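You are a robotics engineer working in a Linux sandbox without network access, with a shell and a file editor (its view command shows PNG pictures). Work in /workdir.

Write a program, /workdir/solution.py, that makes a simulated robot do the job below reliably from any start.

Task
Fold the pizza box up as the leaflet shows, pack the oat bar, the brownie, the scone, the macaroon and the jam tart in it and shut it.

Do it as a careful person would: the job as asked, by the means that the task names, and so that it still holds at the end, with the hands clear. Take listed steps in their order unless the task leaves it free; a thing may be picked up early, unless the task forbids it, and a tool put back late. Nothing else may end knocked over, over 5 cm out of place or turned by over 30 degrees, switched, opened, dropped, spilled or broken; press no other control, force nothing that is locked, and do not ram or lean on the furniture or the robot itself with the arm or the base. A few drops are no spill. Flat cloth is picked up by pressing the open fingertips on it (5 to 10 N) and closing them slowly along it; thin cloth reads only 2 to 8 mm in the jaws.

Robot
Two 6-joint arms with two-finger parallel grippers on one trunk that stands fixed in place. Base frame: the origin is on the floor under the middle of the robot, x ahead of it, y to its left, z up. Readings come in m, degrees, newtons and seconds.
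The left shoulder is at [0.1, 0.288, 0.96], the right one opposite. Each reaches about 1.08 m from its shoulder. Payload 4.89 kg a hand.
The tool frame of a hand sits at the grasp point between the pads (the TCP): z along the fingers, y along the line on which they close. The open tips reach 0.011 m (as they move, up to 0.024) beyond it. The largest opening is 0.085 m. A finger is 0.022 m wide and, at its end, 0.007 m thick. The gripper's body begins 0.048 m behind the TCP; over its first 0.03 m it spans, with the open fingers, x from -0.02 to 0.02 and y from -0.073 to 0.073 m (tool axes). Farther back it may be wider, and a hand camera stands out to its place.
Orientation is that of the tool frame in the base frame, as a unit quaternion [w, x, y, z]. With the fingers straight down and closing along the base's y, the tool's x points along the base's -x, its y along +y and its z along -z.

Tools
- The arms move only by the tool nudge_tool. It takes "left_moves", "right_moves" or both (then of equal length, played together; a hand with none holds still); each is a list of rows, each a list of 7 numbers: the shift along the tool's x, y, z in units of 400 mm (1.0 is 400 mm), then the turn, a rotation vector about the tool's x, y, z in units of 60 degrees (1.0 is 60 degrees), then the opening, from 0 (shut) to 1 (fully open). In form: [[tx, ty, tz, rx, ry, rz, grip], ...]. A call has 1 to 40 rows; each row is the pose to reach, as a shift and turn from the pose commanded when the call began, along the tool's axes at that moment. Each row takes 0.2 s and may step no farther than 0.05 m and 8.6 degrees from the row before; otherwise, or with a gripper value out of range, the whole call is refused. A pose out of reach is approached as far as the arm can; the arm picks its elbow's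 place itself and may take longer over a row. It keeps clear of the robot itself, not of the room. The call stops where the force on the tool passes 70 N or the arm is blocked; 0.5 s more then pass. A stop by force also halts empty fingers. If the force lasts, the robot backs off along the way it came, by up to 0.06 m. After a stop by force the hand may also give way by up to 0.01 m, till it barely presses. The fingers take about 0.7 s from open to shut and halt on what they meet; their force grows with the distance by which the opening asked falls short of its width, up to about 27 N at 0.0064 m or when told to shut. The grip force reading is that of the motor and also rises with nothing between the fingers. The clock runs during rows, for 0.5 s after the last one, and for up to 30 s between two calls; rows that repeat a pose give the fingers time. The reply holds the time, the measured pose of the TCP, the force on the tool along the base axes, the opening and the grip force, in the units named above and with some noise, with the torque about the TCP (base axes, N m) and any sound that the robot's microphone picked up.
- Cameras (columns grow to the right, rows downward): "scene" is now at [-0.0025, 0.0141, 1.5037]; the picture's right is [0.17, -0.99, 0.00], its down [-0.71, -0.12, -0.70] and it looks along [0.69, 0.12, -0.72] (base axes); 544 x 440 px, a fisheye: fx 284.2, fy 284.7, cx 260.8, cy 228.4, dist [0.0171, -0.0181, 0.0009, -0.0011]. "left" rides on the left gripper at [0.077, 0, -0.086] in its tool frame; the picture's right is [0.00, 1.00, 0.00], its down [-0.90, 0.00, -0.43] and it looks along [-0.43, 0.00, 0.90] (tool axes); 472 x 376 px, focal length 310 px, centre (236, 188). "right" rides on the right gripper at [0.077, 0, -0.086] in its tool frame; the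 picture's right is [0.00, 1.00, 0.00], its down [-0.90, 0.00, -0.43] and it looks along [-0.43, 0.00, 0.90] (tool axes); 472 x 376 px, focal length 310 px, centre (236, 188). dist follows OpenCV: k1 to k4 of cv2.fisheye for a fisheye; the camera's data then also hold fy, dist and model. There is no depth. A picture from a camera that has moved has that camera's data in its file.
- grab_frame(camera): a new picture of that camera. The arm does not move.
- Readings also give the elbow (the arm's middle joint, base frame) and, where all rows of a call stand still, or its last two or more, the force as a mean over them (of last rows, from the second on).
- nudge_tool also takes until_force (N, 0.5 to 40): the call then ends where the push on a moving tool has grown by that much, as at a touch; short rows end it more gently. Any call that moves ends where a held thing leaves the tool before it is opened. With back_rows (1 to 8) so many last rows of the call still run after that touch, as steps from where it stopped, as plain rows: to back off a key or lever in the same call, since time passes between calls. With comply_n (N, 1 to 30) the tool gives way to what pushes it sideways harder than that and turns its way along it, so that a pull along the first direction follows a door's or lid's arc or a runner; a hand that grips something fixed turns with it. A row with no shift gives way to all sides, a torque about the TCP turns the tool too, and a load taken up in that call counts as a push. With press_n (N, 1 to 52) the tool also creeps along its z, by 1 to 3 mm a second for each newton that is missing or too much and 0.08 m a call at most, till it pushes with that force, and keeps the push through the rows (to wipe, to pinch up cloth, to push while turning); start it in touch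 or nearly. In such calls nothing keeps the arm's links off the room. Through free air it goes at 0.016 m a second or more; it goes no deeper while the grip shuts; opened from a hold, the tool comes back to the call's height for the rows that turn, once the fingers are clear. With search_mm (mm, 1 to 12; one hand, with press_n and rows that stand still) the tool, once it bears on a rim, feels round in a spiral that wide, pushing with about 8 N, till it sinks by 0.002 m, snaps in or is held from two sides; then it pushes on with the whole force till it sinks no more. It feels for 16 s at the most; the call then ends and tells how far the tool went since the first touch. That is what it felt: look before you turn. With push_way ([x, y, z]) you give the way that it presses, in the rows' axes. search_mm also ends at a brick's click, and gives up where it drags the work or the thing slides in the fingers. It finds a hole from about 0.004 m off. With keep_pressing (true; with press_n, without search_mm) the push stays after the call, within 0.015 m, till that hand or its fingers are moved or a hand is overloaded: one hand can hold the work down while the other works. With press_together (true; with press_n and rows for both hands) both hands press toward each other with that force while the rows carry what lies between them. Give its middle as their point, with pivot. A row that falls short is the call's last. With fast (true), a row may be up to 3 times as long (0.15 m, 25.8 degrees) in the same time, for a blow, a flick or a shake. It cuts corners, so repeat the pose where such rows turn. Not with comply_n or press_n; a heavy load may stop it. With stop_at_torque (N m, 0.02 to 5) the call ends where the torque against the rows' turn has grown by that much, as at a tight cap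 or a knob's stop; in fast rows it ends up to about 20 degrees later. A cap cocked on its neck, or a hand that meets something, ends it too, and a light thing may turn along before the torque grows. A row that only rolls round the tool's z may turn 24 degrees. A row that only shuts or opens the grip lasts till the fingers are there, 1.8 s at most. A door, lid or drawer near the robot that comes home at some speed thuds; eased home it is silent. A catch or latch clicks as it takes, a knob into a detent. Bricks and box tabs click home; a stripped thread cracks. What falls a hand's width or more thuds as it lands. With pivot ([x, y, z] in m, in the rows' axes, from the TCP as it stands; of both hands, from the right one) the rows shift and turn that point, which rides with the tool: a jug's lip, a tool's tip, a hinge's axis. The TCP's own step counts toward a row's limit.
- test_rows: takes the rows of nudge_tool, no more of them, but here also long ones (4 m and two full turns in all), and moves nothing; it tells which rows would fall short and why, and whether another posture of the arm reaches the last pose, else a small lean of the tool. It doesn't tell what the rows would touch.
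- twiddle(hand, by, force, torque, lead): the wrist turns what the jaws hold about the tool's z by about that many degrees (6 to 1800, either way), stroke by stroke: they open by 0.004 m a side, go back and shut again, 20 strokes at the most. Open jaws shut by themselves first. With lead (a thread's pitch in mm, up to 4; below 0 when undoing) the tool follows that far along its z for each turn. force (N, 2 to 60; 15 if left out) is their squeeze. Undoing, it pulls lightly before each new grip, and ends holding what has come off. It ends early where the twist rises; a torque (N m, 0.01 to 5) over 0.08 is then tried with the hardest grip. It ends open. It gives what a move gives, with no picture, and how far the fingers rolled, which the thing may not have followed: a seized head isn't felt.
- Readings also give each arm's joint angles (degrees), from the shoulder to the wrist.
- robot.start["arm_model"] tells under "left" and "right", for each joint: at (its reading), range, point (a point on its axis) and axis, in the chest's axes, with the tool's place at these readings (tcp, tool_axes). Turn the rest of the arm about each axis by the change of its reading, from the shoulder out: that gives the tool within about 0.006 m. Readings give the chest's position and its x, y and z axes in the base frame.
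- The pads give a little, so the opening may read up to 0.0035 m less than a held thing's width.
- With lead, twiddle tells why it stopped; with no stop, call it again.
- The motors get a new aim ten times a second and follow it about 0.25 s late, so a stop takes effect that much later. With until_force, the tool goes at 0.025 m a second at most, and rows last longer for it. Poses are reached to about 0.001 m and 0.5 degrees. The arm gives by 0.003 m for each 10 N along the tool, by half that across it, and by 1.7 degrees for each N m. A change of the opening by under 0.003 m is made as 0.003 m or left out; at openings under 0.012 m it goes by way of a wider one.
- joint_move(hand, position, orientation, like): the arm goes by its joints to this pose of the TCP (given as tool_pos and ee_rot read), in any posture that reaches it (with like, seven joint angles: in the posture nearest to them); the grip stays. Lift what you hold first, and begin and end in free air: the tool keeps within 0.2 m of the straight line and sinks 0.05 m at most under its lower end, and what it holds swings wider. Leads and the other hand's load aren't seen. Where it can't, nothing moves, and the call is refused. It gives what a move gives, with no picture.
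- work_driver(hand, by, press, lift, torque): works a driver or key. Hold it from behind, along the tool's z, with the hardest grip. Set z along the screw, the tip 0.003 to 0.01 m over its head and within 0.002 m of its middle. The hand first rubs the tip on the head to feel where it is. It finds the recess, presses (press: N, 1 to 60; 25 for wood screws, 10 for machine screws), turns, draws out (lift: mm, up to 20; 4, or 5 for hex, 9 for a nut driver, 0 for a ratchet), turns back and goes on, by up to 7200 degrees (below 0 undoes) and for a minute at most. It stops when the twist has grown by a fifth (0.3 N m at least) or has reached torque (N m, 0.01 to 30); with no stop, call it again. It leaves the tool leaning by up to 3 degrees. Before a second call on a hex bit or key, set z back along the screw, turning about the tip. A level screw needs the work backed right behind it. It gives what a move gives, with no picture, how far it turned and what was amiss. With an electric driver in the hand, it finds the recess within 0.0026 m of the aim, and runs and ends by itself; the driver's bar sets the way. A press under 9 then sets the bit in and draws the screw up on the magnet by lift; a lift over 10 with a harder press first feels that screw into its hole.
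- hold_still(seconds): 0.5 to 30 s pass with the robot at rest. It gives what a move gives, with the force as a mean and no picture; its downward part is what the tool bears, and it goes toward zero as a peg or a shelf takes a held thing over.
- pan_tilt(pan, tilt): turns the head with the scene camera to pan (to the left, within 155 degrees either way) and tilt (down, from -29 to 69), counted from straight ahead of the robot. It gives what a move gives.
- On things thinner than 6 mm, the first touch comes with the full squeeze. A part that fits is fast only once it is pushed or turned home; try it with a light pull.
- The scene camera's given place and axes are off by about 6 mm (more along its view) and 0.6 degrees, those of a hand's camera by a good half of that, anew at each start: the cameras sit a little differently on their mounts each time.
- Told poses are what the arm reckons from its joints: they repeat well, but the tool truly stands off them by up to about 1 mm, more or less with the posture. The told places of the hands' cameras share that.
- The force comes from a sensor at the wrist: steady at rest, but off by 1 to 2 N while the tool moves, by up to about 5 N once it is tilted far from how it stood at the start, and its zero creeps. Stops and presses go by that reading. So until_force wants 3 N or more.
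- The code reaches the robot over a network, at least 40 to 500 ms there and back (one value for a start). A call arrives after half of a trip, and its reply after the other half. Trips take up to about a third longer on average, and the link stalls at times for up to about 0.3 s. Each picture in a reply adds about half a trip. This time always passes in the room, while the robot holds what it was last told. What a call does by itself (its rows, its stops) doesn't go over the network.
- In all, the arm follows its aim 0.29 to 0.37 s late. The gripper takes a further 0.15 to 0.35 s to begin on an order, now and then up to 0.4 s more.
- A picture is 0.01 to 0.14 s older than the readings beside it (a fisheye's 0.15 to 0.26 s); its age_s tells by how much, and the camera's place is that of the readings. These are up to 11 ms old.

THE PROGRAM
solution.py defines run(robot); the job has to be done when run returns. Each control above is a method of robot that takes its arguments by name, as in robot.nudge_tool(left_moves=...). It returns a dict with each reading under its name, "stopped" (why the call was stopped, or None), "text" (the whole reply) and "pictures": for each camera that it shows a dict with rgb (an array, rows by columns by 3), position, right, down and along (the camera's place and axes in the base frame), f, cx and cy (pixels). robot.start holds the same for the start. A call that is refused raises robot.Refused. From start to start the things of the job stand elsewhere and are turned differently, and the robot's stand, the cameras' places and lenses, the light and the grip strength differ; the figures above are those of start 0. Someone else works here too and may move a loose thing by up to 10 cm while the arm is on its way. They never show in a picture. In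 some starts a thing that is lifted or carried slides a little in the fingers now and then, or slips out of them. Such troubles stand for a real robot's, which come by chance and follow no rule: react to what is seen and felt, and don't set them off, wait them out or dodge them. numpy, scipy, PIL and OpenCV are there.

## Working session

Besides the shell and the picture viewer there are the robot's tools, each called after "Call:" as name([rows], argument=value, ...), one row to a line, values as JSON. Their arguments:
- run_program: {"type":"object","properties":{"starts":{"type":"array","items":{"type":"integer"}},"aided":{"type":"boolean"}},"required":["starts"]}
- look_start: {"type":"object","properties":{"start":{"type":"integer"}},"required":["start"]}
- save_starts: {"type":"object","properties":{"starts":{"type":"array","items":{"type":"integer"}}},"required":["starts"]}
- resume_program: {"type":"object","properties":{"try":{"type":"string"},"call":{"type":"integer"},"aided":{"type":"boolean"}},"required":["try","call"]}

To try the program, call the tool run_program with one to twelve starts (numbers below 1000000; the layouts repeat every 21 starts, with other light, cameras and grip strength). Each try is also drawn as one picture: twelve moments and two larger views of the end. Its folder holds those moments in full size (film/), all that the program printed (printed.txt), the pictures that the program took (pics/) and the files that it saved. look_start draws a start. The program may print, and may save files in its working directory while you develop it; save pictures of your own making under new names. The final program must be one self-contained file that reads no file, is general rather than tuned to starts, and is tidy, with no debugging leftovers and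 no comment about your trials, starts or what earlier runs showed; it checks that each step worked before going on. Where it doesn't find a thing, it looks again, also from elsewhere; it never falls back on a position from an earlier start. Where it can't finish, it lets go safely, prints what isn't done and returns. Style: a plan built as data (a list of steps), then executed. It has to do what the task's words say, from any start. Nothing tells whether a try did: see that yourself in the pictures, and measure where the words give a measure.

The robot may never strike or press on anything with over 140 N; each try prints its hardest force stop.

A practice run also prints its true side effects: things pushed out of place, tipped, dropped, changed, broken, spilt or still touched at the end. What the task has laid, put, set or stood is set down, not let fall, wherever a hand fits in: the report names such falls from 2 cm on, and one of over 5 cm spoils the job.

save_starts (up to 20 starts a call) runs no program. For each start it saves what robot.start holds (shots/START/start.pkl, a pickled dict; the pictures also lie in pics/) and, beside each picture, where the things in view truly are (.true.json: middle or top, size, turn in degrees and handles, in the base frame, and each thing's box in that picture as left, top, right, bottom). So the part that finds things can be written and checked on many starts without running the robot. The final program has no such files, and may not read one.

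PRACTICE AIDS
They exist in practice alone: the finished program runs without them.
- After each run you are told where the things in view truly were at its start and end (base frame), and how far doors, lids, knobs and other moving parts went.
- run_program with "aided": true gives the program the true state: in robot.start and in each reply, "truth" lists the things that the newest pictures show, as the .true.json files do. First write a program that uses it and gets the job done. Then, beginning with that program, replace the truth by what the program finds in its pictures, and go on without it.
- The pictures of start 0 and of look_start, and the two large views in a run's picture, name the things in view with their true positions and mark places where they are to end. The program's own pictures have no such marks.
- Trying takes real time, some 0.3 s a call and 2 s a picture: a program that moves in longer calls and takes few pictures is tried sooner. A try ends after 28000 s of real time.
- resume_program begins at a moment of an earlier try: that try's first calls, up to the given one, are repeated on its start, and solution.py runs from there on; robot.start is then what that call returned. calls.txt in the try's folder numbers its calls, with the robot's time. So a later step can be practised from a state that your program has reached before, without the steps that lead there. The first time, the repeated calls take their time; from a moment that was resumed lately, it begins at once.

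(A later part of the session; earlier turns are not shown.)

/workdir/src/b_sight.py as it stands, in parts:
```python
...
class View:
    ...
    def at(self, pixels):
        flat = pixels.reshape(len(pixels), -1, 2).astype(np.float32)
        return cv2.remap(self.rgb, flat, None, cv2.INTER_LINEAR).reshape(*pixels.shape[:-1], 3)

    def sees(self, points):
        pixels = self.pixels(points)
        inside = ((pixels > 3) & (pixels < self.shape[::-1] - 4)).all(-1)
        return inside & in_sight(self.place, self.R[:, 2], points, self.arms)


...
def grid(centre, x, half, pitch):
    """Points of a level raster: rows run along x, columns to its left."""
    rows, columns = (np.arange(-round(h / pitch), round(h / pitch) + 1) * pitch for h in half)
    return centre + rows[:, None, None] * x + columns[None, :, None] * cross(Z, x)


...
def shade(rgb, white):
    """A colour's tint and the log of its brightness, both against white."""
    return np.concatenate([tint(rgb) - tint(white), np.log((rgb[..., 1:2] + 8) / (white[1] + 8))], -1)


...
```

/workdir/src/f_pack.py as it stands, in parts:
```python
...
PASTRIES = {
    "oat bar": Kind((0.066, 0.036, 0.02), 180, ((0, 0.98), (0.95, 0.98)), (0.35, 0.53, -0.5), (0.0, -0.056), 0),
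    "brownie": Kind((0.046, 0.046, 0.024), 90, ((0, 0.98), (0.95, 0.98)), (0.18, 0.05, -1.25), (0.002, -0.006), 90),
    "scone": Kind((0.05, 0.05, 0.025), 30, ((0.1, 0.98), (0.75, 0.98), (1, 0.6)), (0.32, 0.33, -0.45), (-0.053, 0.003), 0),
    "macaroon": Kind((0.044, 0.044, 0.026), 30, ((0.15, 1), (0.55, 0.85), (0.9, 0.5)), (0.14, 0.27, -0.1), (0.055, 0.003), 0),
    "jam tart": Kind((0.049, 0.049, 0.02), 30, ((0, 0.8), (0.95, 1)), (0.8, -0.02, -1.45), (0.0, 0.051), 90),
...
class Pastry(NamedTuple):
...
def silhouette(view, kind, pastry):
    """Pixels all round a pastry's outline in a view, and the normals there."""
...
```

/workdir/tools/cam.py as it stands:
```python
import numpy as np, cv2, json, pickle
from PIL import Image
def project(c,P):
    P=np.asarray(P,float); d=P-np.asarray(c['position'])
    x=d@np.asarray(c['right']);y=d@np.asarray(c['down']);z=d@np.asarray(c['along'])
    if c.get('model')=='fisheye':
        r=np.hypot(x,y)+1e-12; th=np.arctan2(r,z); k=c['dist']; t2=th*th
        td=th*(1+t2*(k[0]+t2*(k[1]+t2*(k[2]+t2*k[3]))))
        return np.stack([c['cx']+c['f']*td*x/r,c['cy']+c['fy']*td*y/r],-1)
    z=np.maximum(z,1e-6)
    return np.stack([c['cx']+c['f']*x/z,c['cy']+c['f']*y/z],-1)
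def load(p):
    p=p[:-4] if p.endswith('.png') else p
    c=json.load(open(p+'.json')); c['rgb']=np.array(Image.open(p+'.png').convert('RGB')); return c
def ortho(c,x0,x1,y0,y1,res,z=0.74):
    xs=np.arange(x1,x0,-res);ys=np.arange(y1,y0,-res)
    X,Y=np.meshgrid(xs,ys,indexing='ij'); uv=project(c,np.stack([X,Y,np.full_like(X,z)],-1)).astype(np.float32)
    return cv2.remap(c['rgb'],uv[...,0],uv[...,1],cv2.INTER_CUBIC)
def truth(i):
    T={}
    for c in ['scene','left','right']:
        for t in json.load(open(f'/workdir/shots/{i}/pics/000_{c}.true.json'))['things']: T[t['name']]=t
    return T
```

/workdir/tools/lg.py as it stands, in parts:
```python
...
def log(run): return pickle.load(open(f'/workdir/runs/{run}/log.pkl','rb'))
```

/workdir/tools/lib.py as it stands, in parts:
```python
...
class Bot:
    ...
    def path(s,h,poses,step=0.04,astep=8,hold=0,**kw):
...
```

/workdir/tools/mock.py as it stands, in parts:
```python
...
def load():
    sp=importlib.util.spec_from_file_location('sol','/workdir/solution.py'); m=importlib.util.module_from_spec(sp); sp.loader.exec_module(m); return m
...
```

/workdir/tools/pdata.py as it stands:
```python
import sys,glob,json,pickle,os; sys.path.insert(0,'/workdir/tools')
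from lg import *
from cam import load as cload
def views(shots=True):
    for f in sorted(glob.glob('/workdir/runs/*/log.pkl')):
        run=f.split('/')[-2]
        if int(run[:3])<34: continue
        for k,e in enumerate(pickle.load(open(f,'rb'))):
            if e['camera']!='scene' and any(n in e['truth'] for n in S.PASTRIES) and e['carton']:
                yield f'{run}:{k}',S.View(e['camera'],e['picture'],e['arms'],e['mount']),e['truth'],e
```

```bash
cd /workdir && cat src/d_fold.py src/e_lid.py
```

```text
# ---------------------------------------------------------------- folding the tray

GIVE = 0.00036     # how far the arm yields sideways, in m for each N
KEEPS = 0.59       # the share of a fold that stays once the card has sprung back
FLIPS = (1, -1)


def finger_axes(out, outward, sideways, flip):
    """Tool axes that turn the shut fingers' narrow side toward a crease, and their cost."""
    z = -Z - out * math.tan(math.radians(outward)) - cross(Z, out) * math.tan(math.radians(sideways))
    return axes(z, flip * out), 0.0004 * abs(outward) + 0.0003 * abs(sideways)


def lift_edge(cell, name, alongs, spots, to=55):
    """Pry a flat panel off the table: push on its edge toward the crease and take it up by friction."""
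    rig, length = cell.rig, PANELS[name].length

    def stroke(carton, along, *lean):
        crease, out, _ = carton.crease(name, along)
        R, cost = finger_axes(out, *lean)
        sideways = cross(Z, out)
        edge = crease + out * length - Z * CARD / 2 - sideways * (R[:, 2] @ sideways) * tip_depth(0)
        pose = Pose(edge + out * tip_reach(R, -out) + Z * tip_reach(R, -Z), R)
        return 2 * cost + 0.001 * alongs.index(along), [
            pose.shifted(0.008 * out + 0.08 * Z), pose.shifted(0.008 * out), pose.shifted(length * (swing(out, Z, to)[0] - out))]

    hand, _, poses = cell.together(stroke, [alongs, (0, -8, 5), (0, -12, 12, -24, 24, -34, 34), FLIPS], spots,
                                   with_children(name), [{name: to}])
    out = cell.carton.crease(name)[1]

    def along_arc(start, radius, angles, **options):
        rig.move(hand, [start.shifted(radius * (swing(out, Z, a)[0] - out)) for a in angles], **options)
        return (rig.force(hand) - idle) @ swing(out, Z, angles[-1])[0]

    for below in (0.005, 0.0, 0.005, 0.0):
        rig.move(hand, [poses[1].shifted(0.006 * Z)], step=0.025)
        if rig.shift(hand, -0.011 * Z, step=0.001, until_force=4):
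            rig.shift(hand, 0.0004 * Z, dwell=1)
        else:
            rig.shift(hand, (0.005 - below) * Z, dwell=1)
        idle = rig.force(hand)
        if not rig.shift(hand, -0.016 * out, step=0.001, until_force=4):
            raise Failed(f"the edge of the {name} was not felt")
        rig.shift(hand, -13 * GIVE * out - 0.0012 * Z, step=0.002, dwell=2)
        push = (rig.force(hand) - idle) @ out
        rig.shift(hand, -(17 - push) * GIVE * out, step=0.002, dwell=2)
        start = rig.aim[hand]
        radius = length - (rig.place(hand) - start.p) @ out
        borne = along_arc(start, radius, (5, 11, 18, 25), dwell=1)
        note("pried", name, hand, round(push, 1), round(borne, 1))
        if borne > 3:
            more = max(14 - borne, 0) * GIVE
            borne = along_arc(start.shifted(-more * out), radius - more, np.linspace(30, to, 6), dwell=7)
            note("lifted", round(borne, 1))
        rig.shift(hand, 0.025 * out + 0.005 * Z, step=0.02)
        if borne > 3:
            cell.rise(hand)
            cell.carton = cell.carton.folded({name: 20})
            return
        rig.settle(hand)
    raise Failed(f"the {name} did not come up with the finger")


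def behind_panel(R, crease, out, length, angle, lap, table):
    """The pose in which the shut fingers bear on the outer face of a panel that stands at this angle."""
    away, face = swing(out, Z, angle)
    up, along = -R[:, 2], cross(Z, out)
    up = unit(up - along * (up @ along))
    point = crease + length * away - face * CARD / 2 - lap * (up if up @ face > 0 else away)
    corners = tip_corners(R)
    p = point - corners[np.argmax(corners @ (face - out if angle < 90 else face))]
    p -= along * ((p + R[:, 2] * tip_depth(0) - crease) @ along)
    p[2] = max(p[2], table + CARD / 2 + tip_reach(R, -Z))
    return Pose(p, R)


def push_over(cell, name, alongs, spots, to):
    """Push a lifted panel well past the upright and keep it there, so that it springs back to about upright."""
    rig, begin = cell.rig, np.clip(cell.carton.angles[name] - 12, 8, 45)

    def arc(carton, along, R, angles):
        crease, out, _ = carton.crease(name, along)
        return [behind_panel(R, crease, out, PANELS[name].length, a, 0.01, cell.top) for a in angles]

    def stroke(carton, along, *lean):
        out = carton.crease(name)[1]
        R, cost = finger_axes(out, *lean)
        poses = arc(carton, along, R, (begin, 60, 90, 115, to))
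        first = poses[0].shifted(0.008 * out)
        return cost + 0.001 * alongs.index(along), [first.shifted(0.075 * Z), first, *poses, poses[2].shifted(0.05 * Z)]

    hand, (along, *_), poses = cell.together(stroke, [alongs, (0, -12, 15, 28), (0, -15, 15, -28, 28), FLIPS], spots,
                                             with_children(name), either(name, 60, 90, 115, to))
    idle = rig.force(hand)
    rig.move(hand, [poses[1], *arc(cell.carton, along, poses[0].R, np.arange(to, begin, -5)[::-1])], step=0.02, dwell=1)
    borne = np.linalg.norm(rig.force(hand) - idle)
    note("pushed", name, hand, round(borne, 1))
    probe(cell)
    rig.wait(9)
    rig.move(hand, arc(cell.carton, along, poses[0].R, np.arange(to, 69, -8)), step=0.025)
    cell.rise(hand)
    cell.carton = cell.carton.folded({name: KEEPS * (to - 4) if borne > 1.8 else 0})


def fold_up(cell, name, alongs, spots, to):
    """Fold a panel that lies on the table up to about a right angle."""
    for extra in (0, 4, 6):
        if cell.carton.angles[name] < 12:
            lift_edge(cell, name, alongs, spots)
        push_over(cell, name, alongs, spots, to + extra)
        cell.look(focus=(0, np.clip(spots[0][1], -0.16, 0)), watch=either(name, 68, 50, 20, 0))
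        if cell.carton.angles[name] > KEEPS * to - 8:
            return
    raise Failed(f"the {name} does not stay up")


def fold_ear(cell, name, spots, to):
    """Pinch an ear from above and turn it about its crease."""
    rig, side, now = cell.rig, PANELS[name].parent, cell.carton.angles[name]

    def pinch(carton, angle, flip, grip=0.0, over=0.0):
        upright = carton.folded({side: np.clip(carton.angles[side], 86, 89.5)})
        crease, out, inner = upright.crease(name)
        up, away = upright.plate(side)[2], swing(out, inner, angle)[0]
        return Pose(crease + 0.038 * away + (0.013 + tip_depth(0) + over) * up, axes(-up, flip * away), grip)

    def stroke(carton, flip):
        return 0.0, [pinch(carton, now, flip, 0.55, 0.045), pinch(carton, now, flip, 0.55),
                     *(pinch(carton, a, flip) for a in (45, 80, 115, to)), pinch(carton, 92, flip, 0.25, 0.045)]

    hand, (flip,), poses = cell.together(stroke, [FLIPS], spots, with_children(side), either(name, now, 90, to))
    if rig.move(hand, [poses[1]], step=0.005, until_force=6):
        raise Failed(f"the fingers came down on the {name}")
    rig.grip(hand, 0)
    if not 0.001 < rig.width(hand) < 0.006:
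        raise Failed(f"the {name} is not between the fingers")
    rig.move(hand, [pinch(cell.carton, a, flip) for a in np.linspace(now, to, 20)])
    note("ear", name, hand, rig.width(hand), rig.force(hand))
    probe(cell)
    rig.wait(9)
    held = 0.001 < rig.width(hand) < 0.006
    rig.move(hand, [pinch(cell.carton, a, flip) for a in np.linspace(to, 92, 9)])
    rig.grip(hand, 0.25)
    rig.move(hand, [poses[-1]], step=0.025)
    if not held:
        raise Failed(f"the {name} slipped out of the fingers")
    cell.carton = cell.carton.folded({name: KEEPS * to})


def wall_state(wall, roll):
    return {"front wall": wall, "wall top": roll / 3, "inner wall": roll * 2 / 3}


FRONT = [*with_children("front wall"), "near front ear", "far front ear"]


def raise_front(cell, spots):
    """Get under the inner wall, stand the front wall up against the ears and start the roll."""
    rig = cell.rig
    states = [(0, 16), (10, 20), (20, 22), (35, 24), (50, 25), (65, 25), (80, 25), (90, 30), (91, 50), (91, 70), (91, 90)]
    if cell.carton.angles["inner wall"] < 12:
        lift_edge(cell, "inner wall", (0,), spots)

    def arc(carton, R):
        return [behind_panel(R, carton.folded(wall_state(wall, roll)).crease("inner wall")[0], carton.y,
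                             PANELS["inner wall"].length, wall + roll, 0.012, cell.top) for wall, roll in states]

    def stroke(carton, outward, *lean):
        R, cost = finger_axes(carton.y, outward, *lean)
        poses = arc(carton, R)
        first = poses[0].shifted(0.012 * carton.y)
        return cost - 0.0008 * outward, [first.shifted(0.08 * Z), first, *poses[::2], poses[-1].shifted(0.06 * Z)]

    hand, _, poses = cell.together(stroke, [(22, 10), (0, -15, 15, -28, 28), FLIPS], spots, FRONT,
                                   [wall_state(*state) for state in states[::3]])
    way, idle = arc(cell.carton, poses[0].R), rig.force(hand)
    rig.move(hand, [poses[1]], step=0.025)
    rig.move(hand, way, step=0.006, dwell=1)
    borne = np.linalg.norm(rig.force(hand) - idle)
    note("front", hand, round(borne, 1))
    probe(cell)
    rig.move(hand, [*way[-2:3:-1], way[4].shifted(0.02 * cell.carton.y + 0.03 * Z)], step=0.02)
    cell.rise(hand)
    if borne < 2:
        raise Failed("the front wall was not felt")
    cell.carton = cell.carton.folded(wall_state(49, 36))


def top_press(carton, x, lean, back, roll):
    """A push down on the top of the front wall with the shut fingertips."""
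    R = axes(turn(carton.x, back) @ leaning(carton.x, lean), turn(Z, roll) @ carton.y)
    corners = tip_corners(R)
    lowest = corners[corners[:, 2] < corners[:, 2].min() + 0.004].mean(0)
    pose = Pose(carton.at(x, 0.092, 0.05) - lowest * [1, 1, 0] + Z * tip_reach(R, -Z), R)
    return 0.0001 * abs(lean) + 0.0004 * abs(back) + 0.002 * (roll % 180 > 0), [pose.shifted(0.05 * Z), pose]


def roll_wall(cell, spots):
    """Roll the inner wall over with one finger while the other backs the front wall, squeeze it and click it home."""
    rig, wide = cell.rig, 0.47

    def astride(carton, R, x, y, z, grip):
        """Fingers on both sides of the front wall, the outer pad at y and the tips at height z."""
        tips = carton.at(x, y - grip * STROKE / 2, z)
        return Pose(tips - carton.x * (R[:, 2] @ carton.x) * tip_depth(grip) + Z * tip_reach(R, -Z, grip), R, grip)

    def on_inner_wall(carton, R, x, wall, roll):
        point, _, away, face = carton.folded(wall_state(wall, roll)).plate("inner wall")
        touch = point + 0.032 * away - face * CARD / 2 - carton.centre
        return astride(carton, R, x, touch @ carton.y + 0.007 + wide * STROKE, touch[2], wide)

    def presses(hand, pinch):
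        """The other hand's pushes on the wall's top that keep clear of this hand's pinch."""
        body = balls(hand, pinch)
        gaps = [(score, option, ball_gap(swept, body)) for score, option, swept in tops[OTHER[hand]]]
        return sorted(((score + 1.5 * min(gap, ROOMY), option) for score, option, gap in gaps if gap > 0.005),
                      key=lambda entry: -entry[0])

    def stroke(carton, x, lean, flip):
        R = axes(leaning(carton.x, lean), flip * carton.x)
        first = on_inner_wall(carton, R, x, 45, 40).shifted(0.01 * carton.y)
        pinch = astride(carton, R, x, 0.099, 0.013, 0.14)
        helped = [presses(hand, pinch) for hand in HANDS if roll_of(hand, pinch) is not None]
        cost = 0.0005 * abs(lean) - min((found[0][0] if found else -1 for found in helped), default=-1)
        return cost, [first.shifted(0.03 * Z), first, on_inner_wall(carton, R, x, 90, 70),
                      astride(carton, R, x, 0.0995, 0.026, wide), pinch]

    places = [x for x in (-0.07, -0.048, 0.048, 0.07) if cell.table.local(cell.carton.at(x, 0.09))[0] > 0.005]
    tops = {hand: cell.rank(cell.options(top_press, [places, (0, -15, 15, -28, 28, -40, 40), (0, -10, 10), (0, 90, 180, 270)],
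                                         [hand]), []) for hand in HANDS}
    hand, (x, _, _), poses = cell.together(stroke, [(0.04, 0.02, -0.02), (0, -12, 12), FLIPS], spots, FRONT,
                                           [wall_state(90, 90)])
    carton, R, helpers = cell.carton, poses[0].R, presses(hand, poses[-1])
    if not helpers:
        raise Failed("the other hand cannot get at the wall's top")
    rig.move(hand, [poses[1], *(on_inner_wall(carton, R, x, *s) for s in ((55, 50), (70, 55), (85, 60), (90, 70)))], step=0.008)
    rig.move(hand, [astride(carton, R, x, 0.0995, z, wide) for z in (0.055, 0.026)], step=0.003, dwell=2)
    rig.move(hand, [astride(carton, R, x, 0.099, 0.026, grip) for grip in np.linspace(wide, 0.14, 22)], dwell=4)
    rig.move(hand, [poses[-1]], step=0.004)
    rig.grip(hand, 0)
    note("rolled", hand, x, rig.width(hand), rig.force(hand))
    probe(cell)
    cell.carton = carton.folded(wall_state(90, 180))
    try:
        if not 0.007 < rig.width(hand) < 0.012:
            raise Failed("the inner wall did not roll over")
        click_home(cell, hand, helpers[0][1].choice)
    except Failed:
        cell.carton = carton.folded(wall_state(51, 100))
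        raise
    finally:
        rig.grip(hand, 0.4)
        cell.rise(hand)
    walls = ("near side", "far side", "near front ear", "far front ear", *with_children("front wall"))
    cell.carton = carton.folded(dict.fromkeys(walls, 90.0))


def click_home(cell, pinching, choice):
    """Push the top of the pinched front wall down until its tabs are in their slots."""
    rig, hand, clicks = cell.rig, OTHER[pinching], cell.rig.clicks
    above, pose = top_press(cell.carton, *choice)[1]
    cell.let_go()
    way = cell.route(hand, above)
    if way is None:
        raise Failed("there is no free way to the wall's top")
    rig.move(hand, way)
    rig.settle(hand)
    rig.move(hand, [pose.shifted(0.008 * Z)], step=0.02)
    for grip, newtons in ((0, 30), (0, 50), (0.125, 52), (0.125, 15), (0, 52), (0.125, 52)):
        rig.grip(pinching, grip, dwell=2)
        rig.press(hand, newtons, keep_pressing=True)
        note("top", grip, newtons, rig.place(hand)[2] - pose.p[2], rig.width(pinching), rig.clicks - clicks)
        if rig.clicks >= clicks + 2:
            break
    probe(cell)
    rig.shift(hand, 0.05 * Z, step=0.015)
    if rig.clicks < clicks + 2:
        raise Failed("the tabs did not click home")


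# ---------------------------------------------------------------- moving the carton and working its lid

def slide(cell, name, depth, nose, middle, elbow_room=0.0):
    """Pinch an upright wall and slide the carton square to the table, its base's middle this far from the edge.
    It goes to the place midway between the arms, plus middle, as far as nose keeps it off the board."""
    rig, table = cell.rig, cell.table
    cell.let_go()
    cell.look()
    start = cell.carton
    centre, R, half, _ = cell.fixtures["board"]
    board = table.local(centre + (grid(np.zeros(3), X, (1, 1), 0.05) * half) @ R.T).reshape(-1, 3)
    room = board[board[:, 0] < depth + 0.2, 1].min(initial=table.length) - nose
    along = min(room, middle - (table.corner + depth * table.inward)[1] / table.R[1, 1])
    while np.linalg.norm((table.corner + table.R @ (depth, along - 0.1, 0) - SHOULDER["right"])[:2]) < elbow_room:
        depth += 0.005
    yaw = start.yaw + math.degrees(math.atan2(table.inward @ start.y, table.inward @ start.x))

    def way_by(aside):
        stops = [start.centre, table.corner + table.R @ (depth, min(along, table.local(start.centre)[1]) - aside, 0),
                 table.corner + table.R @ (depth, along, 0)]
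        turned = [start.placed(stops[0] + (stops[1] - stops[0]) * t, start.yaw + (yaw - start.yaw) * t)
                  for t in np.linspace(0, 1, 5)]
        return turned + [start.placed(stops[2], yaw)]

    def board_gap(carton):
        return block_gap(np.c_[mark_places(carton, MARKS)[0], np.zeros(len(MARKS))], [cell.fixtures["board"]])

    way = max((way_by(aside) for aside in (0, 0.02, 0.04, 0.06)), key=lambda way: min(0.015, *map(board_gap, way[1:])))

    def pinch(carton, along, lean, flip):
        point, sideways, away, face = carton.plate(name)
        R = axes(-swing(away, sideways, lean)[0], flip * sideways)
        point = point + along * sideways + 0.03 * away + (0.0035 if name == "front wall" else 0) * face
        return Pose(point - R[:, 2] * tip_depth(0), R)

    def stroke(_, along, lean, flip):
        grasps = [pinch(carton, along, lean, flip) for carton in way]
        return 0.0002 * abs(lean) + 0.05 * abs(along), [grasps[0].shifted(0.06 * Z).opened(0.5), grasps[0].opened(0.5),
                                                         *grasps, grasps[-1].shifted(0.06 * Z).opened(0.4)]

    hand, _, _, poses = cell.alone(stroke, [(0, -0.04, 0.04), (0, -15, 15, -30, 30), FLIPS])
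    cell.glance(hand)
    if rig.move(hand, poses[1:2], step=0.005, until_force=5):
        raise Failed(f"the fingers came down on the {name}")
    rig.grip(hand, 0)
    if not 0.001 < rig.width(hand) < 0.012:
        raise Failed(f"the {name} is not between the fingers")
    rig.move(hand, poses[2:-1], step=0.012)
    rig.grip(hand, 0.4)
    rig.move(hand, poses[-1:], step=0.025)
    cell.carton = way[-1]
    cell.look()
    if abs(table.local(cell.carton.centre)[0] - depth) > 0.008 or abs(cell.carton.yaw - yaw) > 3:
        raise Failed("the carton did not come along")


def lid_state(total):
    return {"back wall": min(total, 90), "lid": max(total - 90, 0)}


def raise_lid(cell, spots, seconds):
    """Reach under the lid where it overhangs the table and swing it up with the back wall."""
    rig = cell.rig
    width = 0.087 if cell.carton.angles["near wing"] > 45 else 0.117

    def under(carton, R, total):
        point, _, away, face = carton.folded(lid_state(total)).plate("lid")
        tips = point + 0.03 * away - carton.x * width - face * CARD / 2 + R[:, 2] * 0.012
        across = unit(cross(away, R[:, 2]))
        across *= np.sign(across @ face)
        return Pose(tips - across * tip_reach(R, across) - R[:, 2] * tip_depth(0), R)

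    def stroke(carton, veer, lean, roll):
        z = leaning(turn(Z, veer) @ -carton.x, lean)
        arc = [under(carton, axes(z, turn(z, roll) @ Z), total) for total in (0, 25, 50, 75, 90)]
        beside = arc[0].shifted(-0.008 * Z - 0.035 * carton.x)
        cost = 0.0001 * abs(veer) + 0.0003 * abs(lean - 58) + 0.003 * (roll % 180 > 0)
        return cost, [beside.shifted(0.09 * Z), beside, arc[0].shifted(-0.008 * Z), *arc, arc[2].shifted(-0.05 * carton.x)]

    hand, _, poses = cell.together(stroke, [(0, -20, 20, -35, 35, 50), (48, 56, 65), (0, 90, 180, 270)], spots,
                                   with_children("back wall"), [lid_state(total) for total in (50, 75, 92)])
    arc = [under(cell.carton, poses[0].R, total) for total in np.arange(0, 91, 5)]
    rig.move(hand, poses[1:3], step=0.015, dwell=1)
    idle = rig.force(hand)
    rig.move(hand, arc, dwell=1)
    borne = np.linalg.norm(rig.force(hand) - idle)
    note("raised", hand, borne)
    probe(cell)
    rig.wait(seconds)
    rig.move(hand, [*arc[:7:-1], arc[8].shifted(-0.05 * cell.carton.x)])
    cell.rise(hand)
    cell.carton = cell.carton.folded({"back wall": 38 if borne > 1.5 else 0})
    cell.look(focus=(0, -0.08), watch=either("back wall", 38, 31, 45, 24, 52, 12, 0))
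    if cell.carton.angles["back wall"] < 18:
        raise Failed("the back wall did not stay up")


def lay_lid(cell, spots):
    """Lay the lid back on the table, which backs it while its wings and flap are folded."""
    begin = cell.carton.angles["back wall"] + 12

    def stroke(carton, x, sideways, flip):
        R, cost = finger_axes(-carton.y, 0, sideways, flip)
        poses = []
        for total in np.linspace(begin, 0, 8):
            point, _, away, face = carton.folded(lid_state(total)).plate("lid")
            touch = point + 0.02 * away + x * carton.x + face * CARD / 2 + 0.011 * carton.y
            poses.append(Pose(touch - carton.x * (R[:, 2] @ carton.x) * tip_depth(0) + Z * tip_reach(R, -Z), R))
        return cost + 0.02 * abs(x), [poses[0].shifted(0.04 * Z), *poses]

    hand, _, poses = cell.together(stroke, [(0, 0.04), (0, -15, 15), FLIPS], spots, with_children("back wall"),
                                   [lid_state(begin - 12)])
    cell.rig.move(hand, poses[1:], step=0.01)
    cell.rig.wait(4)
    note("laid", hand, cell.rig.force(hand))
    cell.rise(hand)
    cell.carton = cell.carton.folded({"back wall": 0})
    cell.look(focus=(0, -0.12), watch=either("back wall", 6, 13, 24, 38))
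    if cell.carton.angles["back wall"] > 12:
        raise Failed("the lid did not stay down")
    cell.carton = cell.carton.folded({"back wall": 0})


def swing_lid(cell):
    """One hand bears on the front wall and guides the flap, the other swings the lid over from behind its crease."""
    rig, carton, begin = cell.rig, cell.carton, 34

    def behind(veer, x, roll, total):
        point, _, away, face = carton.folded(lid_state(total)).plate("lid")
        toward = turn(Z, veer) @ -carton.y
        z = leaning(toward, np.interp(total, (60, 150), (66, 30)))
        R = axes(z, turn(z, roll) @ toward)
        corners = tip_corners(R)
        p = point + 0.05 * away - face * CARD / 2 - corners[np.argmax(corners @ face)]
        return Pose(p + carton.x * (x - (p + R[:, 2] * tip_depth(0) - carton.centre) @ carton.x), R)

    def push(_, veer, x, roll, back):
        arc = [behind(veer, x, roll, total) for total in np.linspace(begin, 180, 6)]
        return 0.0001 * (abs(veer) + abs(roll)) + 0.05 * (abs(x) + back), [arc[0].shifted(-back * carton.y), *arc]

    def guide(_, x, sideways, flip):
        z = unit(leaning(carton.y, 26) + carton.x * math.tan(math.radians(sideways)))
        R = axes(z, flip * carton.y)
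        pose = Pose(carton.at(x, 0.098, 0.053) - 0.002 * flip * R[:, 0] - z * tip_depth(0) + Z * 0.007 * abs(R[2, 1]), R)
        return 0.0002 * abs(sideways) + 0.05 * abs(x), [pose.shifted(0.05 * Z), pose]

    passed = [block for total in (140, 155, 168) for block in carton.folded(lid_state(total)).blocks([*FRONT, "flap"])]
    pushes = cell.options(push, [(0, -20, 20, -35, 35, -50, 50), (0, -0.04, 0.04), (0, -30, 30), (0.04, 0.07, 0.1)])
    pushes = [entry for entry in cell.rank(pushes, []) if block_gap(balls(entry[1].hand, entry[1].poses[0]), carton.blocks()) > 0.006]
    guides = cell.rank(cell.options(guide, [(0, -0.04, 0.04), (0, 15, -15, 28), FLIPS]), passed)
    pairs = [(a[0] + b[0] + 1.5 * min(ball_gap(a[2], b[2]), ROOMY), a[1], b[1], b[2])
             for a, b in itertools.product(pushes, guides) if a[1].hand != b[1].hand and ball_gap(a[2], b[2]) > 0.005]
    if not pairs:
        raise Failed("the hands cannot both get at the lid")
    _, pusher, hood, body = max(pairs, key=lambda pair: pair[0])
    cell.make_way(hood.hand, body)
    cell.travel(hood.hand, hood.poses[0])
    cell.glance(hood.hand)
    rig.move(hood.hand, [hood.poses[1].shifted(0.003 * Z)], step=0.02)
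    rig.press(hood.hand, 22, keep_pressing=True)
    note("hood", hood.hand, rig.place(hood.hand) - hood.poses[1].p)
    if abs(rig.place(hood.hand)[2] - hood.poses[1].p[2] + 0.002) > 0.004:
        raise Failed("the guiding hand missed the front wall")
    way = cell.route(pusher.hand, pusher.poses[0])
    if way is None:
        raise Failed("there is no free way to the lid")
    rig.move(pusher.hand, way)
    rig.settle(pusher.hand)
    rig.move(pusher.hand, pusher.poses[1:2], step=0.012)
    rig.move(pusher.hand, [behind(*pusher.choice[:3], total) for total in np.arange(172, begin, -3)[::-1]], dwell=1)
    note("swung", rig.force(pusher.hand))
    probe(cell)
    aim = rig.aim[hood.hand]
    rig.move(hood.hand, [aim.shifted(0.01 * (Z + carton.y)), aim.shifted(0.05 * (Z + carton.y))], step=0.01)
    rig.move(pusher.hand, [behind(*pusher.choice[:3], total) for total in (175, 178, 181)], dwell=1)
    probe(cell)
    rig.wait(9)
    rig.shift(pusher.hand, 0.06 * Z, step=0.015)
    cell.carton = carton.folded({"back wall": 90, "lid": 90, "near wing": 88, "far wing": 88})


def shut_lid(cell):
    cell.look(focus=(0, -0.02), watch=either("back wall", 31, 45, 52))
    swing_lid(cell)
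    cell.look(watch=either("lid", 82, 72, 60, 50), slant=40)
    if cell.carton.angles["lid"] < 85:
        raise Failed("the lid did not stay shut")


def clear_hands(cell):
    for hand in HANDS:
        if not cell.park(hand, height=cell.top + 0.3):
            raise Failed(f"the {hand} hand has no free way back")
```

```bash
cd /workdir && ./build.sh && time python3 tools/p1.py; cat tools/lg.py tools/all.sh; cat build.sh
```

```text
305 views 0.16 s each
oat bar good 50 tot [0.88, 1.06, 1.19, 1.3, 1.34] edge [0.66, 0.81, 0.87, 0.93, 0.94] err [1.37, 2.48, 7.52] yaw [0.5, 1.0, 2.0] z>3 0
    partial 6 [8.01, 10.42, 10.72] false 22 [('3_start31:12', np.float64(1.02), np.float64(0.82)), ('3_start31:13', np.float64(1.01), np.float64(0.81)), ('2_start20:74', np.float64(0.92), np.float64(0.73)), ('5_start20:1', np.float64(0.91), np.float64(0.69))] miss 3 [('3_start31:12', 'grip'), ('3_start31:13', 'grip'), ('5_start20:2', 'shut')]
brownie good 44 tot [0.78, 0.89, 1.06, 1.14, 1.2] edge [0.52, 0.61, 0.69, 0.78, 0.84] err [5.11, 10.37, 13.75] yaw [1.0, 8.4, 23.0] z>3 2
    partial 3 [2.91, 6.8, 7.78] false 64 [('2_start20:90', np.float64(0.93), np.float64(0.72)), ('4_start0:52', np.float64(0.93), np.float64(0.73)), ('2_start10:44', np.float64(0.88), np.float64(0.61)), ('3_start31:14', np.float64(0.84), np.float64(0.58))] miss 5 [('2_start10:44', 'pack'), ('3_start31:13', 'grip'), ('3_start31:14', 'grip'), ('3_start31:17', 'grip'), ('5_start20:2', 'shut')]
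scone good 39 tot [1.08, 1.1, 1.16, 1.23, 1.29] edge [0.75, 0.77, 0.85, 0.91, 0.92] err [1.25, 2.27, 2.65] yaw [0.0, 0.0, 0.0] z>3 0
    partial 4 [1.27, 1.35, 1.35] false 114 [('2_start20:45', np.float64(1.08), np.float64(0.75)), ('2_start20:56', np.float64(0.91), np.float64(0.64)), ('2_start10:68', np.float64(0.89), np.float64(0.67)), ('2_start20:49', np.float64(0.81), np.float64(0.59))] miss 1 [('5_start20:2', 'shut')]
macaroon good 34 tot [0.93, 0.98, 1.09, 1.25, 1.25] edge [0.66, 0.72, 0.79, 0.86, 0.87] err [2.66, 5.04, 5.87] yaw [0.0, 0.0, 0.0] z>3 0
    partial 13 [4.14, 7.32, 7.53] false 252 [('2_start20:59', np.float64(1.17), np.float64(0.78)), ('2_start20:45', np.float64(0.99), np.float64(0.75)), ('4_start20:5', np.float64(0.9), np.float64(0.6)), ('2_start20:5', np.float64(0.89), np.float64(0.61))] miss 3 [('2_start20:59', 'pack'), ('3_start31:14', 'grip'), ('5_start20:2', 'shut')]
jam tart good 28 tot [0.79, 1.1, 1.21, 1.28, 1.33] edge [0.59, 0.89, 0.91, 0.94, 0.94] err [0.9, 1.74, 10.09] yaw [0.0, 0.0, 0.0] z>3 1
    partial 8 [0.8, 4.61, 7.62] false 5 [('4_start20:1', np.float64(0.85), np.float64(0.64)), ('5_start20:1', np.float64(0.83), np.float64(0.64)), ('2_start20:83', np.float64(0.79), np.float64(0.64)), ('5_start20:2', np.float64(0.79), np.float64(0.61))] miss 6 [('2_start10:50', 'pack'), ('2_start20:83', 'shut'), ('2_start20:90', 'shut'), ('4_start20:1', 'shut'), ('5_start20:1', 'shut'), ('5_start20:2', 'shut')]
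import sys,pickle,numpy as np
sys.path.insert(0,'/workdir/tools')
from mock import load
S=load()
def log(run): return pickle.load(open(f'/workdir/runs/{run}/log.pkl','rb'))
#!/bin/sh
cd /workdir; python3 tools/m2.py 0 1 2 3 4 5 6 7 8 9 10 > /tmp/m2a.txt 2>&1 & python3 tools/m2.py 11 12 13 14 15 16 17 18 19 20 > /tmp/m2b.txt 2>&1; wait; cat /tmp/m2a.txt /tmp/m2b.txt | cut -c1-200
#!/bin/sh
cd /workdir/src; cat a_core.py b_model.py b_sight.py c_motion.py d_fold.py e_lid.py f_pack.py g_plan.py dev.py $1 > ../solution.py; python3 -m py_compile ../solution.py
real	0m49.930s
user	0m46.721s
sys	0m3.008s
```

```bash
cd /workdir && cat tools/show.py; python3 - <<'E'
import sys; sys.path.insert(0,'tools')
from lg import *
for run in ('042_start20','042_start10','043_start31'):
    L=log(run); print(run,[(k,e['camera'][0],e['step'][9:12]) for k,e in enumerate(L) if e['step'].startswith(('pack','grip'))])
E
```

```text
"""show.py RUN out.png cols scale i j k ... : montage of logged views"""
import sys; sys.path.insert(0,'/workdir/tools')
import pickle,numpy as np
from PIL import Image,ImageDraw
run,out,cols,sc=sys.argv[1:5]; cols=int(cols); sc=float(sc); L=pickle.load(open(f'/workdir/runs/{run}/log.pkl','rb'))
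ims=[]
for k in map(int,sys.argv[5:]):
    im=Image.fromarray(np.asarray(L[k]['picture']['rgb'],np.uint8)); im=im.resize((int(im.width*sc),int(im.height*sc)),Image.LANCZOS)
    ImageDraw.Draw(im).text((3,3),f"{k} {L[k]['camera']} t{L[k]['t']}",fill=(255,255,0)); ims.append(im)
w=max(i.width for i in ims);h=max(i.height for i in ims); W=Image.new('RGB',(w*cols,h*((len(ims)+cols-1)//cols)))
for k,im in enumerate(ims): W.paste(im,(w*(k%cols),h*(k//cols)))
W.save(out)
042_start20 [(43, 's', 'oat'), (44, 'r', 'oat'), (45, 'r', 'oat'), (46, 'r', 'oat'), (47, 's', 'oat'), (48, 'r', 'oat'), (49, 'r', 'oat'), (50, 's', 'bro'), (51, 'r', 'bro'), (52, 'r', 'bro'), (53, 'r', 'bro'), (54, 's', 'bro'), (55, 'r', 'bro'), (56, 'r', 'bro'), (57, 's', 'sco'), (58, 'r', 'sco'), (59, 'r', 'sco'), (60, 'r', 'sco'), (61, 's', 'sco'), (62, 'r', 'sco'), (63, 'r', 'sco'), (64, 's', 'mac'), (65, 'r', 'mac'), (66, 'r', 'mac'), (67, 'r', 'mac'), (68, 's', 'mac'), (69, 'r', 'mac'), (70, 'r', 'mac'), (71, 's', 'jam'), (72, 'r', 'jam'), (73, 'r', 'jam'), (74, 'r', 'jam'), (75, 's', 'jam'), (76, 'r', 'jam'), (77, 'r', 'jam')]
042_start10 [(42, 's', 'oat'), (43, 'l', 'oat'), (44, 'l', 'oat'), (45, 'l', 'oat'), (46, 's', 'oat'), (47, 'l', 'oat'), (48, 'l', 'oat'), (49, 's', 'bro'), (50, 'l', 'bro'), (51, 'l', 'bro'), (52, 'l', 'bro'), (53, 's', 'bro'), (54, 'l', 'bro'), (55, 'l', 'bro'), (56, 's', 'sco'), (57, 'l', 'sco'), (58, 'l', 'sco'), (59, 's', 'sco'), (60, 'l', 'sco'), (61, 's', 'sco'), (62, 'l', 'sco'), (63, 's', 'sco'), (64, 'l', 'sco'), (65, 's', 'sco'), (66, 'l', 'sco'), (67, 's', 'sco'), (68, 'r', 'sco'), (69, 's', 'sco'), (70, 'r', 'sco'), (71, 's', 'sco'), (72, 'l', 'sco'), (73, 's', 'sco'), (74, 'r', 'sco')]
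043_start31 [(8, 'l', 'bar'), (9, 'l', 'bar'), (10, 'l', 'bar'), (11, 'l', 'nie'), (12, 'l', 'nie'), (13, 'l', 'nie'), (14, 'l', 'e'), (15, 'l', 'e'), (16, 'l', 'e'), (17, 'l', 'roo'), (18, 'l', 'roo'), (19, 'l', 'roo'), (20, 'l', 'tar'), (21, 'l', 'tar'), (22, 'l', 'tar')]
```

```bash
cd /workdir && python3 tools/show.py 042_start20 view/a.png 3 1.2 44 45 46 59 73 77
```

```text
(no output)
```

View /workdir/view/a.png

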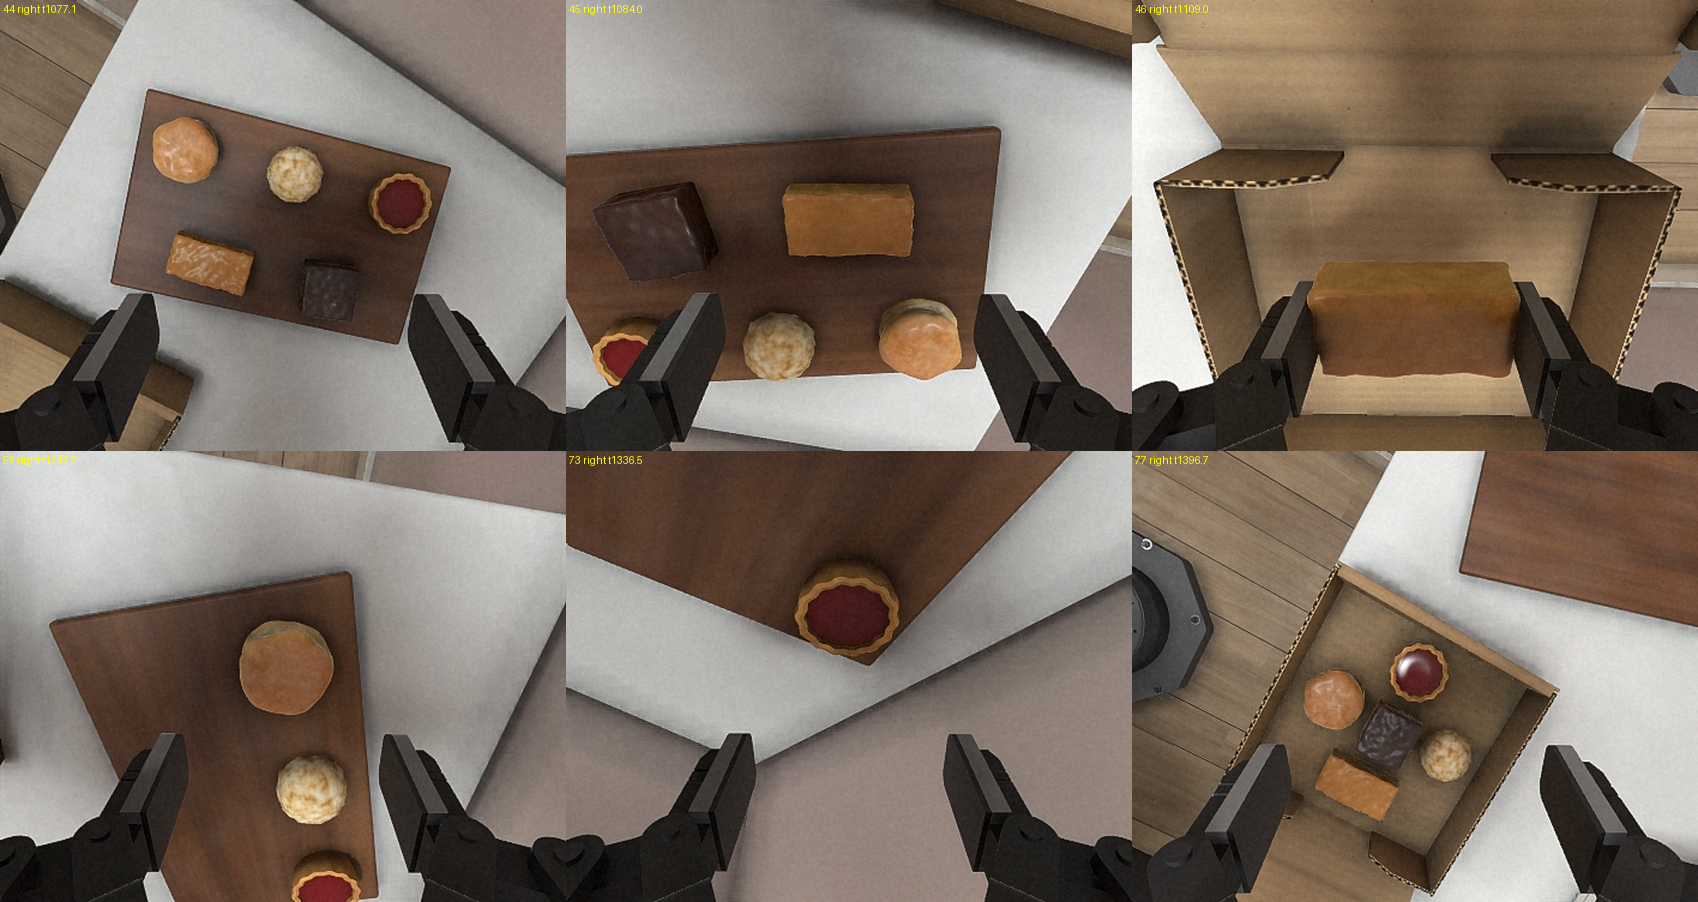

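```bash
cd /workdir && cat > tools/p3.py <<'E'
import sys; sys.path.insert(0,'/workdir/tools')
from pdata import *
import collections
W=collections.defaultdict(list); V=list(views())
for tag,v,T,e in V: W[tag.split(':')[0],v.name].append(v.white())
for n,k in S.PASTRIES.items():
    C=[]
    for tag,v,T,e in V:
        t=T.get(n)
        if not t or (n=='brownie' and tag.startswith('043') and int(tag.split(':')[1])>=13): continue
        p=np.array([*t['centre'][:2],t['foot_top_z'][0]])
        if p[2]<0.756 and np.linalg.norm(p-v.place)<0.4 and v.sees(S.grid(p+[0,0,0.015],S.X,(0.025,0.025),0.025)).all() and e['step'][:4]!='shut':
            C.append((v,np.median(W[tag.split(':')[0],v.name],0),S.Pastry(p,t['yaw'])))
    print(n,len(C)); sizes=np.arange(0.7,1.12,0.03); print('     ',*['%5.2f'%s for s in sizes])
    for h in (0.3,0.45,0.6,0.7,0.8,0.9,1.0):
        row=[]
        for s in sizes:
            kk=k._replace(profile=((h,s),)); sc=[]
            for v,white,pa in C:
                px,nr=S.silhouette(v,kk,pa); span=max(1.5,0.0016*310/np.linalg.norm(v.place-pa.foot))
                i,o=(S.shade(v.at((px+q*span*nr)[None]),white)[0] for q in (-1,1))
                st=np.linalg.norm((i-o)/(0.12,0.12,0.4),axis=-1); sc.append((st/np.hypot(st,1)).mean())
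            row.append(np.mean(sc))
        print('%5.2f'%h,*['%5.2f'%r for r in row])
E
python3 tools/p3.py; python3 - <<'E'
import glob,json,collections
S=collections.defaultdict(set)
for f in glob.glob('/workdir/shots/*/pics/*.true.json')+glob.glob('/workdir/shots/*/*.true.json'):
    d=json.load(open(f)); d=d if isinstance(d,list) else d.get('things',d)
    for t in d:
        if 'size' in t and not t['name'].startswith('pizza'): S[t['name']].add(tuple(t['size']))
print({k:list(v)[:4] for k,v in S.items()})
E
```

```text
oat bar 43
       0.70  0.73  0.76  0.79  0.82  0.85  0.88  0.91  0.94  0.97  1.00  1.03  1.06  1.09  1.12
 0.30  0.45  0.45  0.47  0.49  0.52  0.55  0.59  0.62  0.66  0.70  0.73  0.73  0.70  0.65  0.59
 0.45  0.43  0.45  0.47  0.49  0.52  0.56  0.59  0.64  0.68  0.72  0.76  0.77  0.74  0.68  0.62
 0.60  0.43  0.44  0.46  0.49  0.53  0.57  0.62  0.66  0.71  0.76  0.80  0.80  0.76  0.69  0.60
 0.70  0.42  0.44  0.46  0.49  0.53  0.58  0.63  0.68  0.76  0.81  0.83  0.81  0.75  0.66  0.56
 0.80  0.41  0.43  0.46  0.49  0.54  0.60  0.66  0.72  0.81  0.85  0.85  0.80  0.71  0.60  0.51
 0.90  0.41  0.44  0.46  0.49  0.55  0.63  0.69  0.76  0.83  0.86  0.84  0.77  0.66  0.55  0.47
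 1.00  0.41  0.44  0.48  0.52  0.57  0.64  0.72  0.79  0.83  0.83  0.79  0.71  0.60  0.51  0.43
brownie 30
       0.70  0.73  0.76  0.79  0.82  0.85  0.88  0.91  0.94  0.97  1.00  1.03  1.06  1.09  1.12
 0.30  0.48  0.48  0.50  0.53  0.55  0.55  0.55  0.56  0.56  0.58  0.58  0.57  0.55  0.52  0.48
 0.45  0.46  0.48  0.50  0.52  0.55  0.56  0.57  0.58  0.60  0.60  0.59  0.58  0.56  0.54  0.51
 0.60  0.43  0.46  0.49  0.52  0.55  0.59  0.62  0.63  0.63  0.63  0.61  0.59  0.56  0.52  0.47
 0.70  0.41  0.44  0.48  0.52  0.57  0.61  0.65  0.67  0.67  0.66  0.63  0.58  0.53  0.49  0.44
 0.80  0.38  0.42  0.47  0.52  0.57  0.63  0.68  0.72  0.71  0.68  0.63  0.56  0.51  0.45  0.41
 0.90  0.40  0.42  0.46  0.51  0.57  0.65  0.70  0.73  0.73  0.67  0.61  0.53  0.46  0.41  0.39
 1.00  0.41  0.44  0.47  0.52  0.58  0.64  0.68  0.70  0.68  0.62  0.56  0.49  0.44  0.40  0.38
scone 25
       0.70  0.73  0.76  0.79  0.82  0.85  0.88  0.91  0.94  0.97  1.00  1.03  1.06  1.09  1.12
 0.30  0.42  0.43  0.45  0.47  0.50  0.53  0.58  0.61  0.65  0.69  0.73  0.75  0.75  0.71  0.65
 0.45  0.43  0.43  0.44  0.45  0.48  0.52  0.57  0.63  0.69  0.74  0.77  0.78  0.77  0.72  0.63
 0.60  0.42  0.43  0.45  0.46  0.47  0.51  0.56  0.65  0.74  0.79  0.83  0.82  0.77  0.67  0.56
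 0.70  0.43  0.45  0.46  0.47  0.47  0.51  0.59  0.69  0.77  0.82  0.83  0.80  0.72  0.62  0.52
 0.80  0.44  0.46  0.48  0.48  0.50  0.55  0.62  0.71  0.78  0.81  0.79  0.74  0.67  0.58  0.49
 0.90  0.45  0.48  0.50  0.52  0.55  0.59  0.66  0.72  0.75  0.75  0.73  0.68  0.61  0.53  0.46
 1.00  0.48  0.50  0.53  0.57  0.59  0.62  0.66  0.69  0.70  0.68  0.65  0.61  0.55  0.49  0.45
macaroon 22
       0.70  0.73  0.76  0.79  0.82  0.85  0.88  0.91  0.94  0.97  1.00  1.03  1.06  1.09  1.12
 0.30  0.53  0.53  0.55  0.56  0.57  0.60  0.62  0.64  0.69  0.75  0.79  0.81  0.79  0.73  0.64
 0.45  0.52  0.53  0.55  0.56  0.58  0.59  0.63  0.67  0.73  0.79  0.81  0.80  0.76  0.67  0.57
 0.60  0.52  0.53  0.54  0.56  0.59  0.63  0.68  0.72  0.76  0.79  0.78  0.74  0.67  0.58  0.49
 0.70  0.51  0.52  0.55  0.59  0.62  0.67  0.71  0.74  0.75  0.75  0.73  0.68  0.60  0.53  0.46
 0.80  0.50  0.53  0.59  0.63  0.65  0.68  0.71  0.73  0.72  0.70  0.67  0.61  0.55  0.50  0.44
 0.90  0.53  0.55  0.61  0.65  0.66  0.67  0.68  0.69  0.67  0.65  0.62  0.57  0.52  0.48  0.44
 1.00  0.56  0.57  0.60  0.62  0.64  0.65  0.65  0.65  0.64  0.61  0.58  0.54  0.50  0.46  0.43
jam tart 19
       0.70  0.73  0.76  0.79  0.82  0.85  0.88  0.91  0.94  0.97  1.00  1.03  1.06  1.09  1.12
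 0.30  0.75  0.75  0.75  0.76  0.77  0.79  0.81  0.83  0.86  0.87  0.86  0.83  0.80  0.75  0.69
 0.45  0.76  0.77  0.79  0.80  0.81  0.82  0.83  0.84  0.87  0.87  0.87  0.86  0.82  0.77  0.71
 0.60  0.77  0.81  0.86  0.89  0.89  0.86  0.84  0.84  0.84  0.85  0.85  0.85  0.83  0.80  0.74
 0.70  0.80  0.87  0.92  0.94  0.92  0.87  0.83  0.81  0.81  0.83  0.84  0.86  0.86  0.82  0.75
 0.80  0.86  0.92  0.95  0.96  0.94  0.88  0.81  0.75  0.77  0.82  0.87  0.89  0.87  0.82  0.73
 0.90  0.88  0.94  0.96  0.96  0.94  0.89  0.78  0.69  0.76  0.85  0.89  0.90  0.87  0.80  0.68
 1.00  0.86  0.92  0.96  0.96  0.93  0.84  0.77  0.74  0.78  0.85  0.89  0.88  0.83  0.74  0.63
{'oat bar': [(0.066, 0.036, 0.02)], 'brownie': [(0.046, 0.046, 0.024)], 'scone': [(0.05, 0.051, 0.025)], 'macaroon': [(0.044, 0.044, 0.026)], 'jam tart': [(0.049, 0.049, 0.02)], 'leaflet': [(0.42, 0.115, 0.296)], 'serving board': [(0.165, 0.26, 0.01)]}
```

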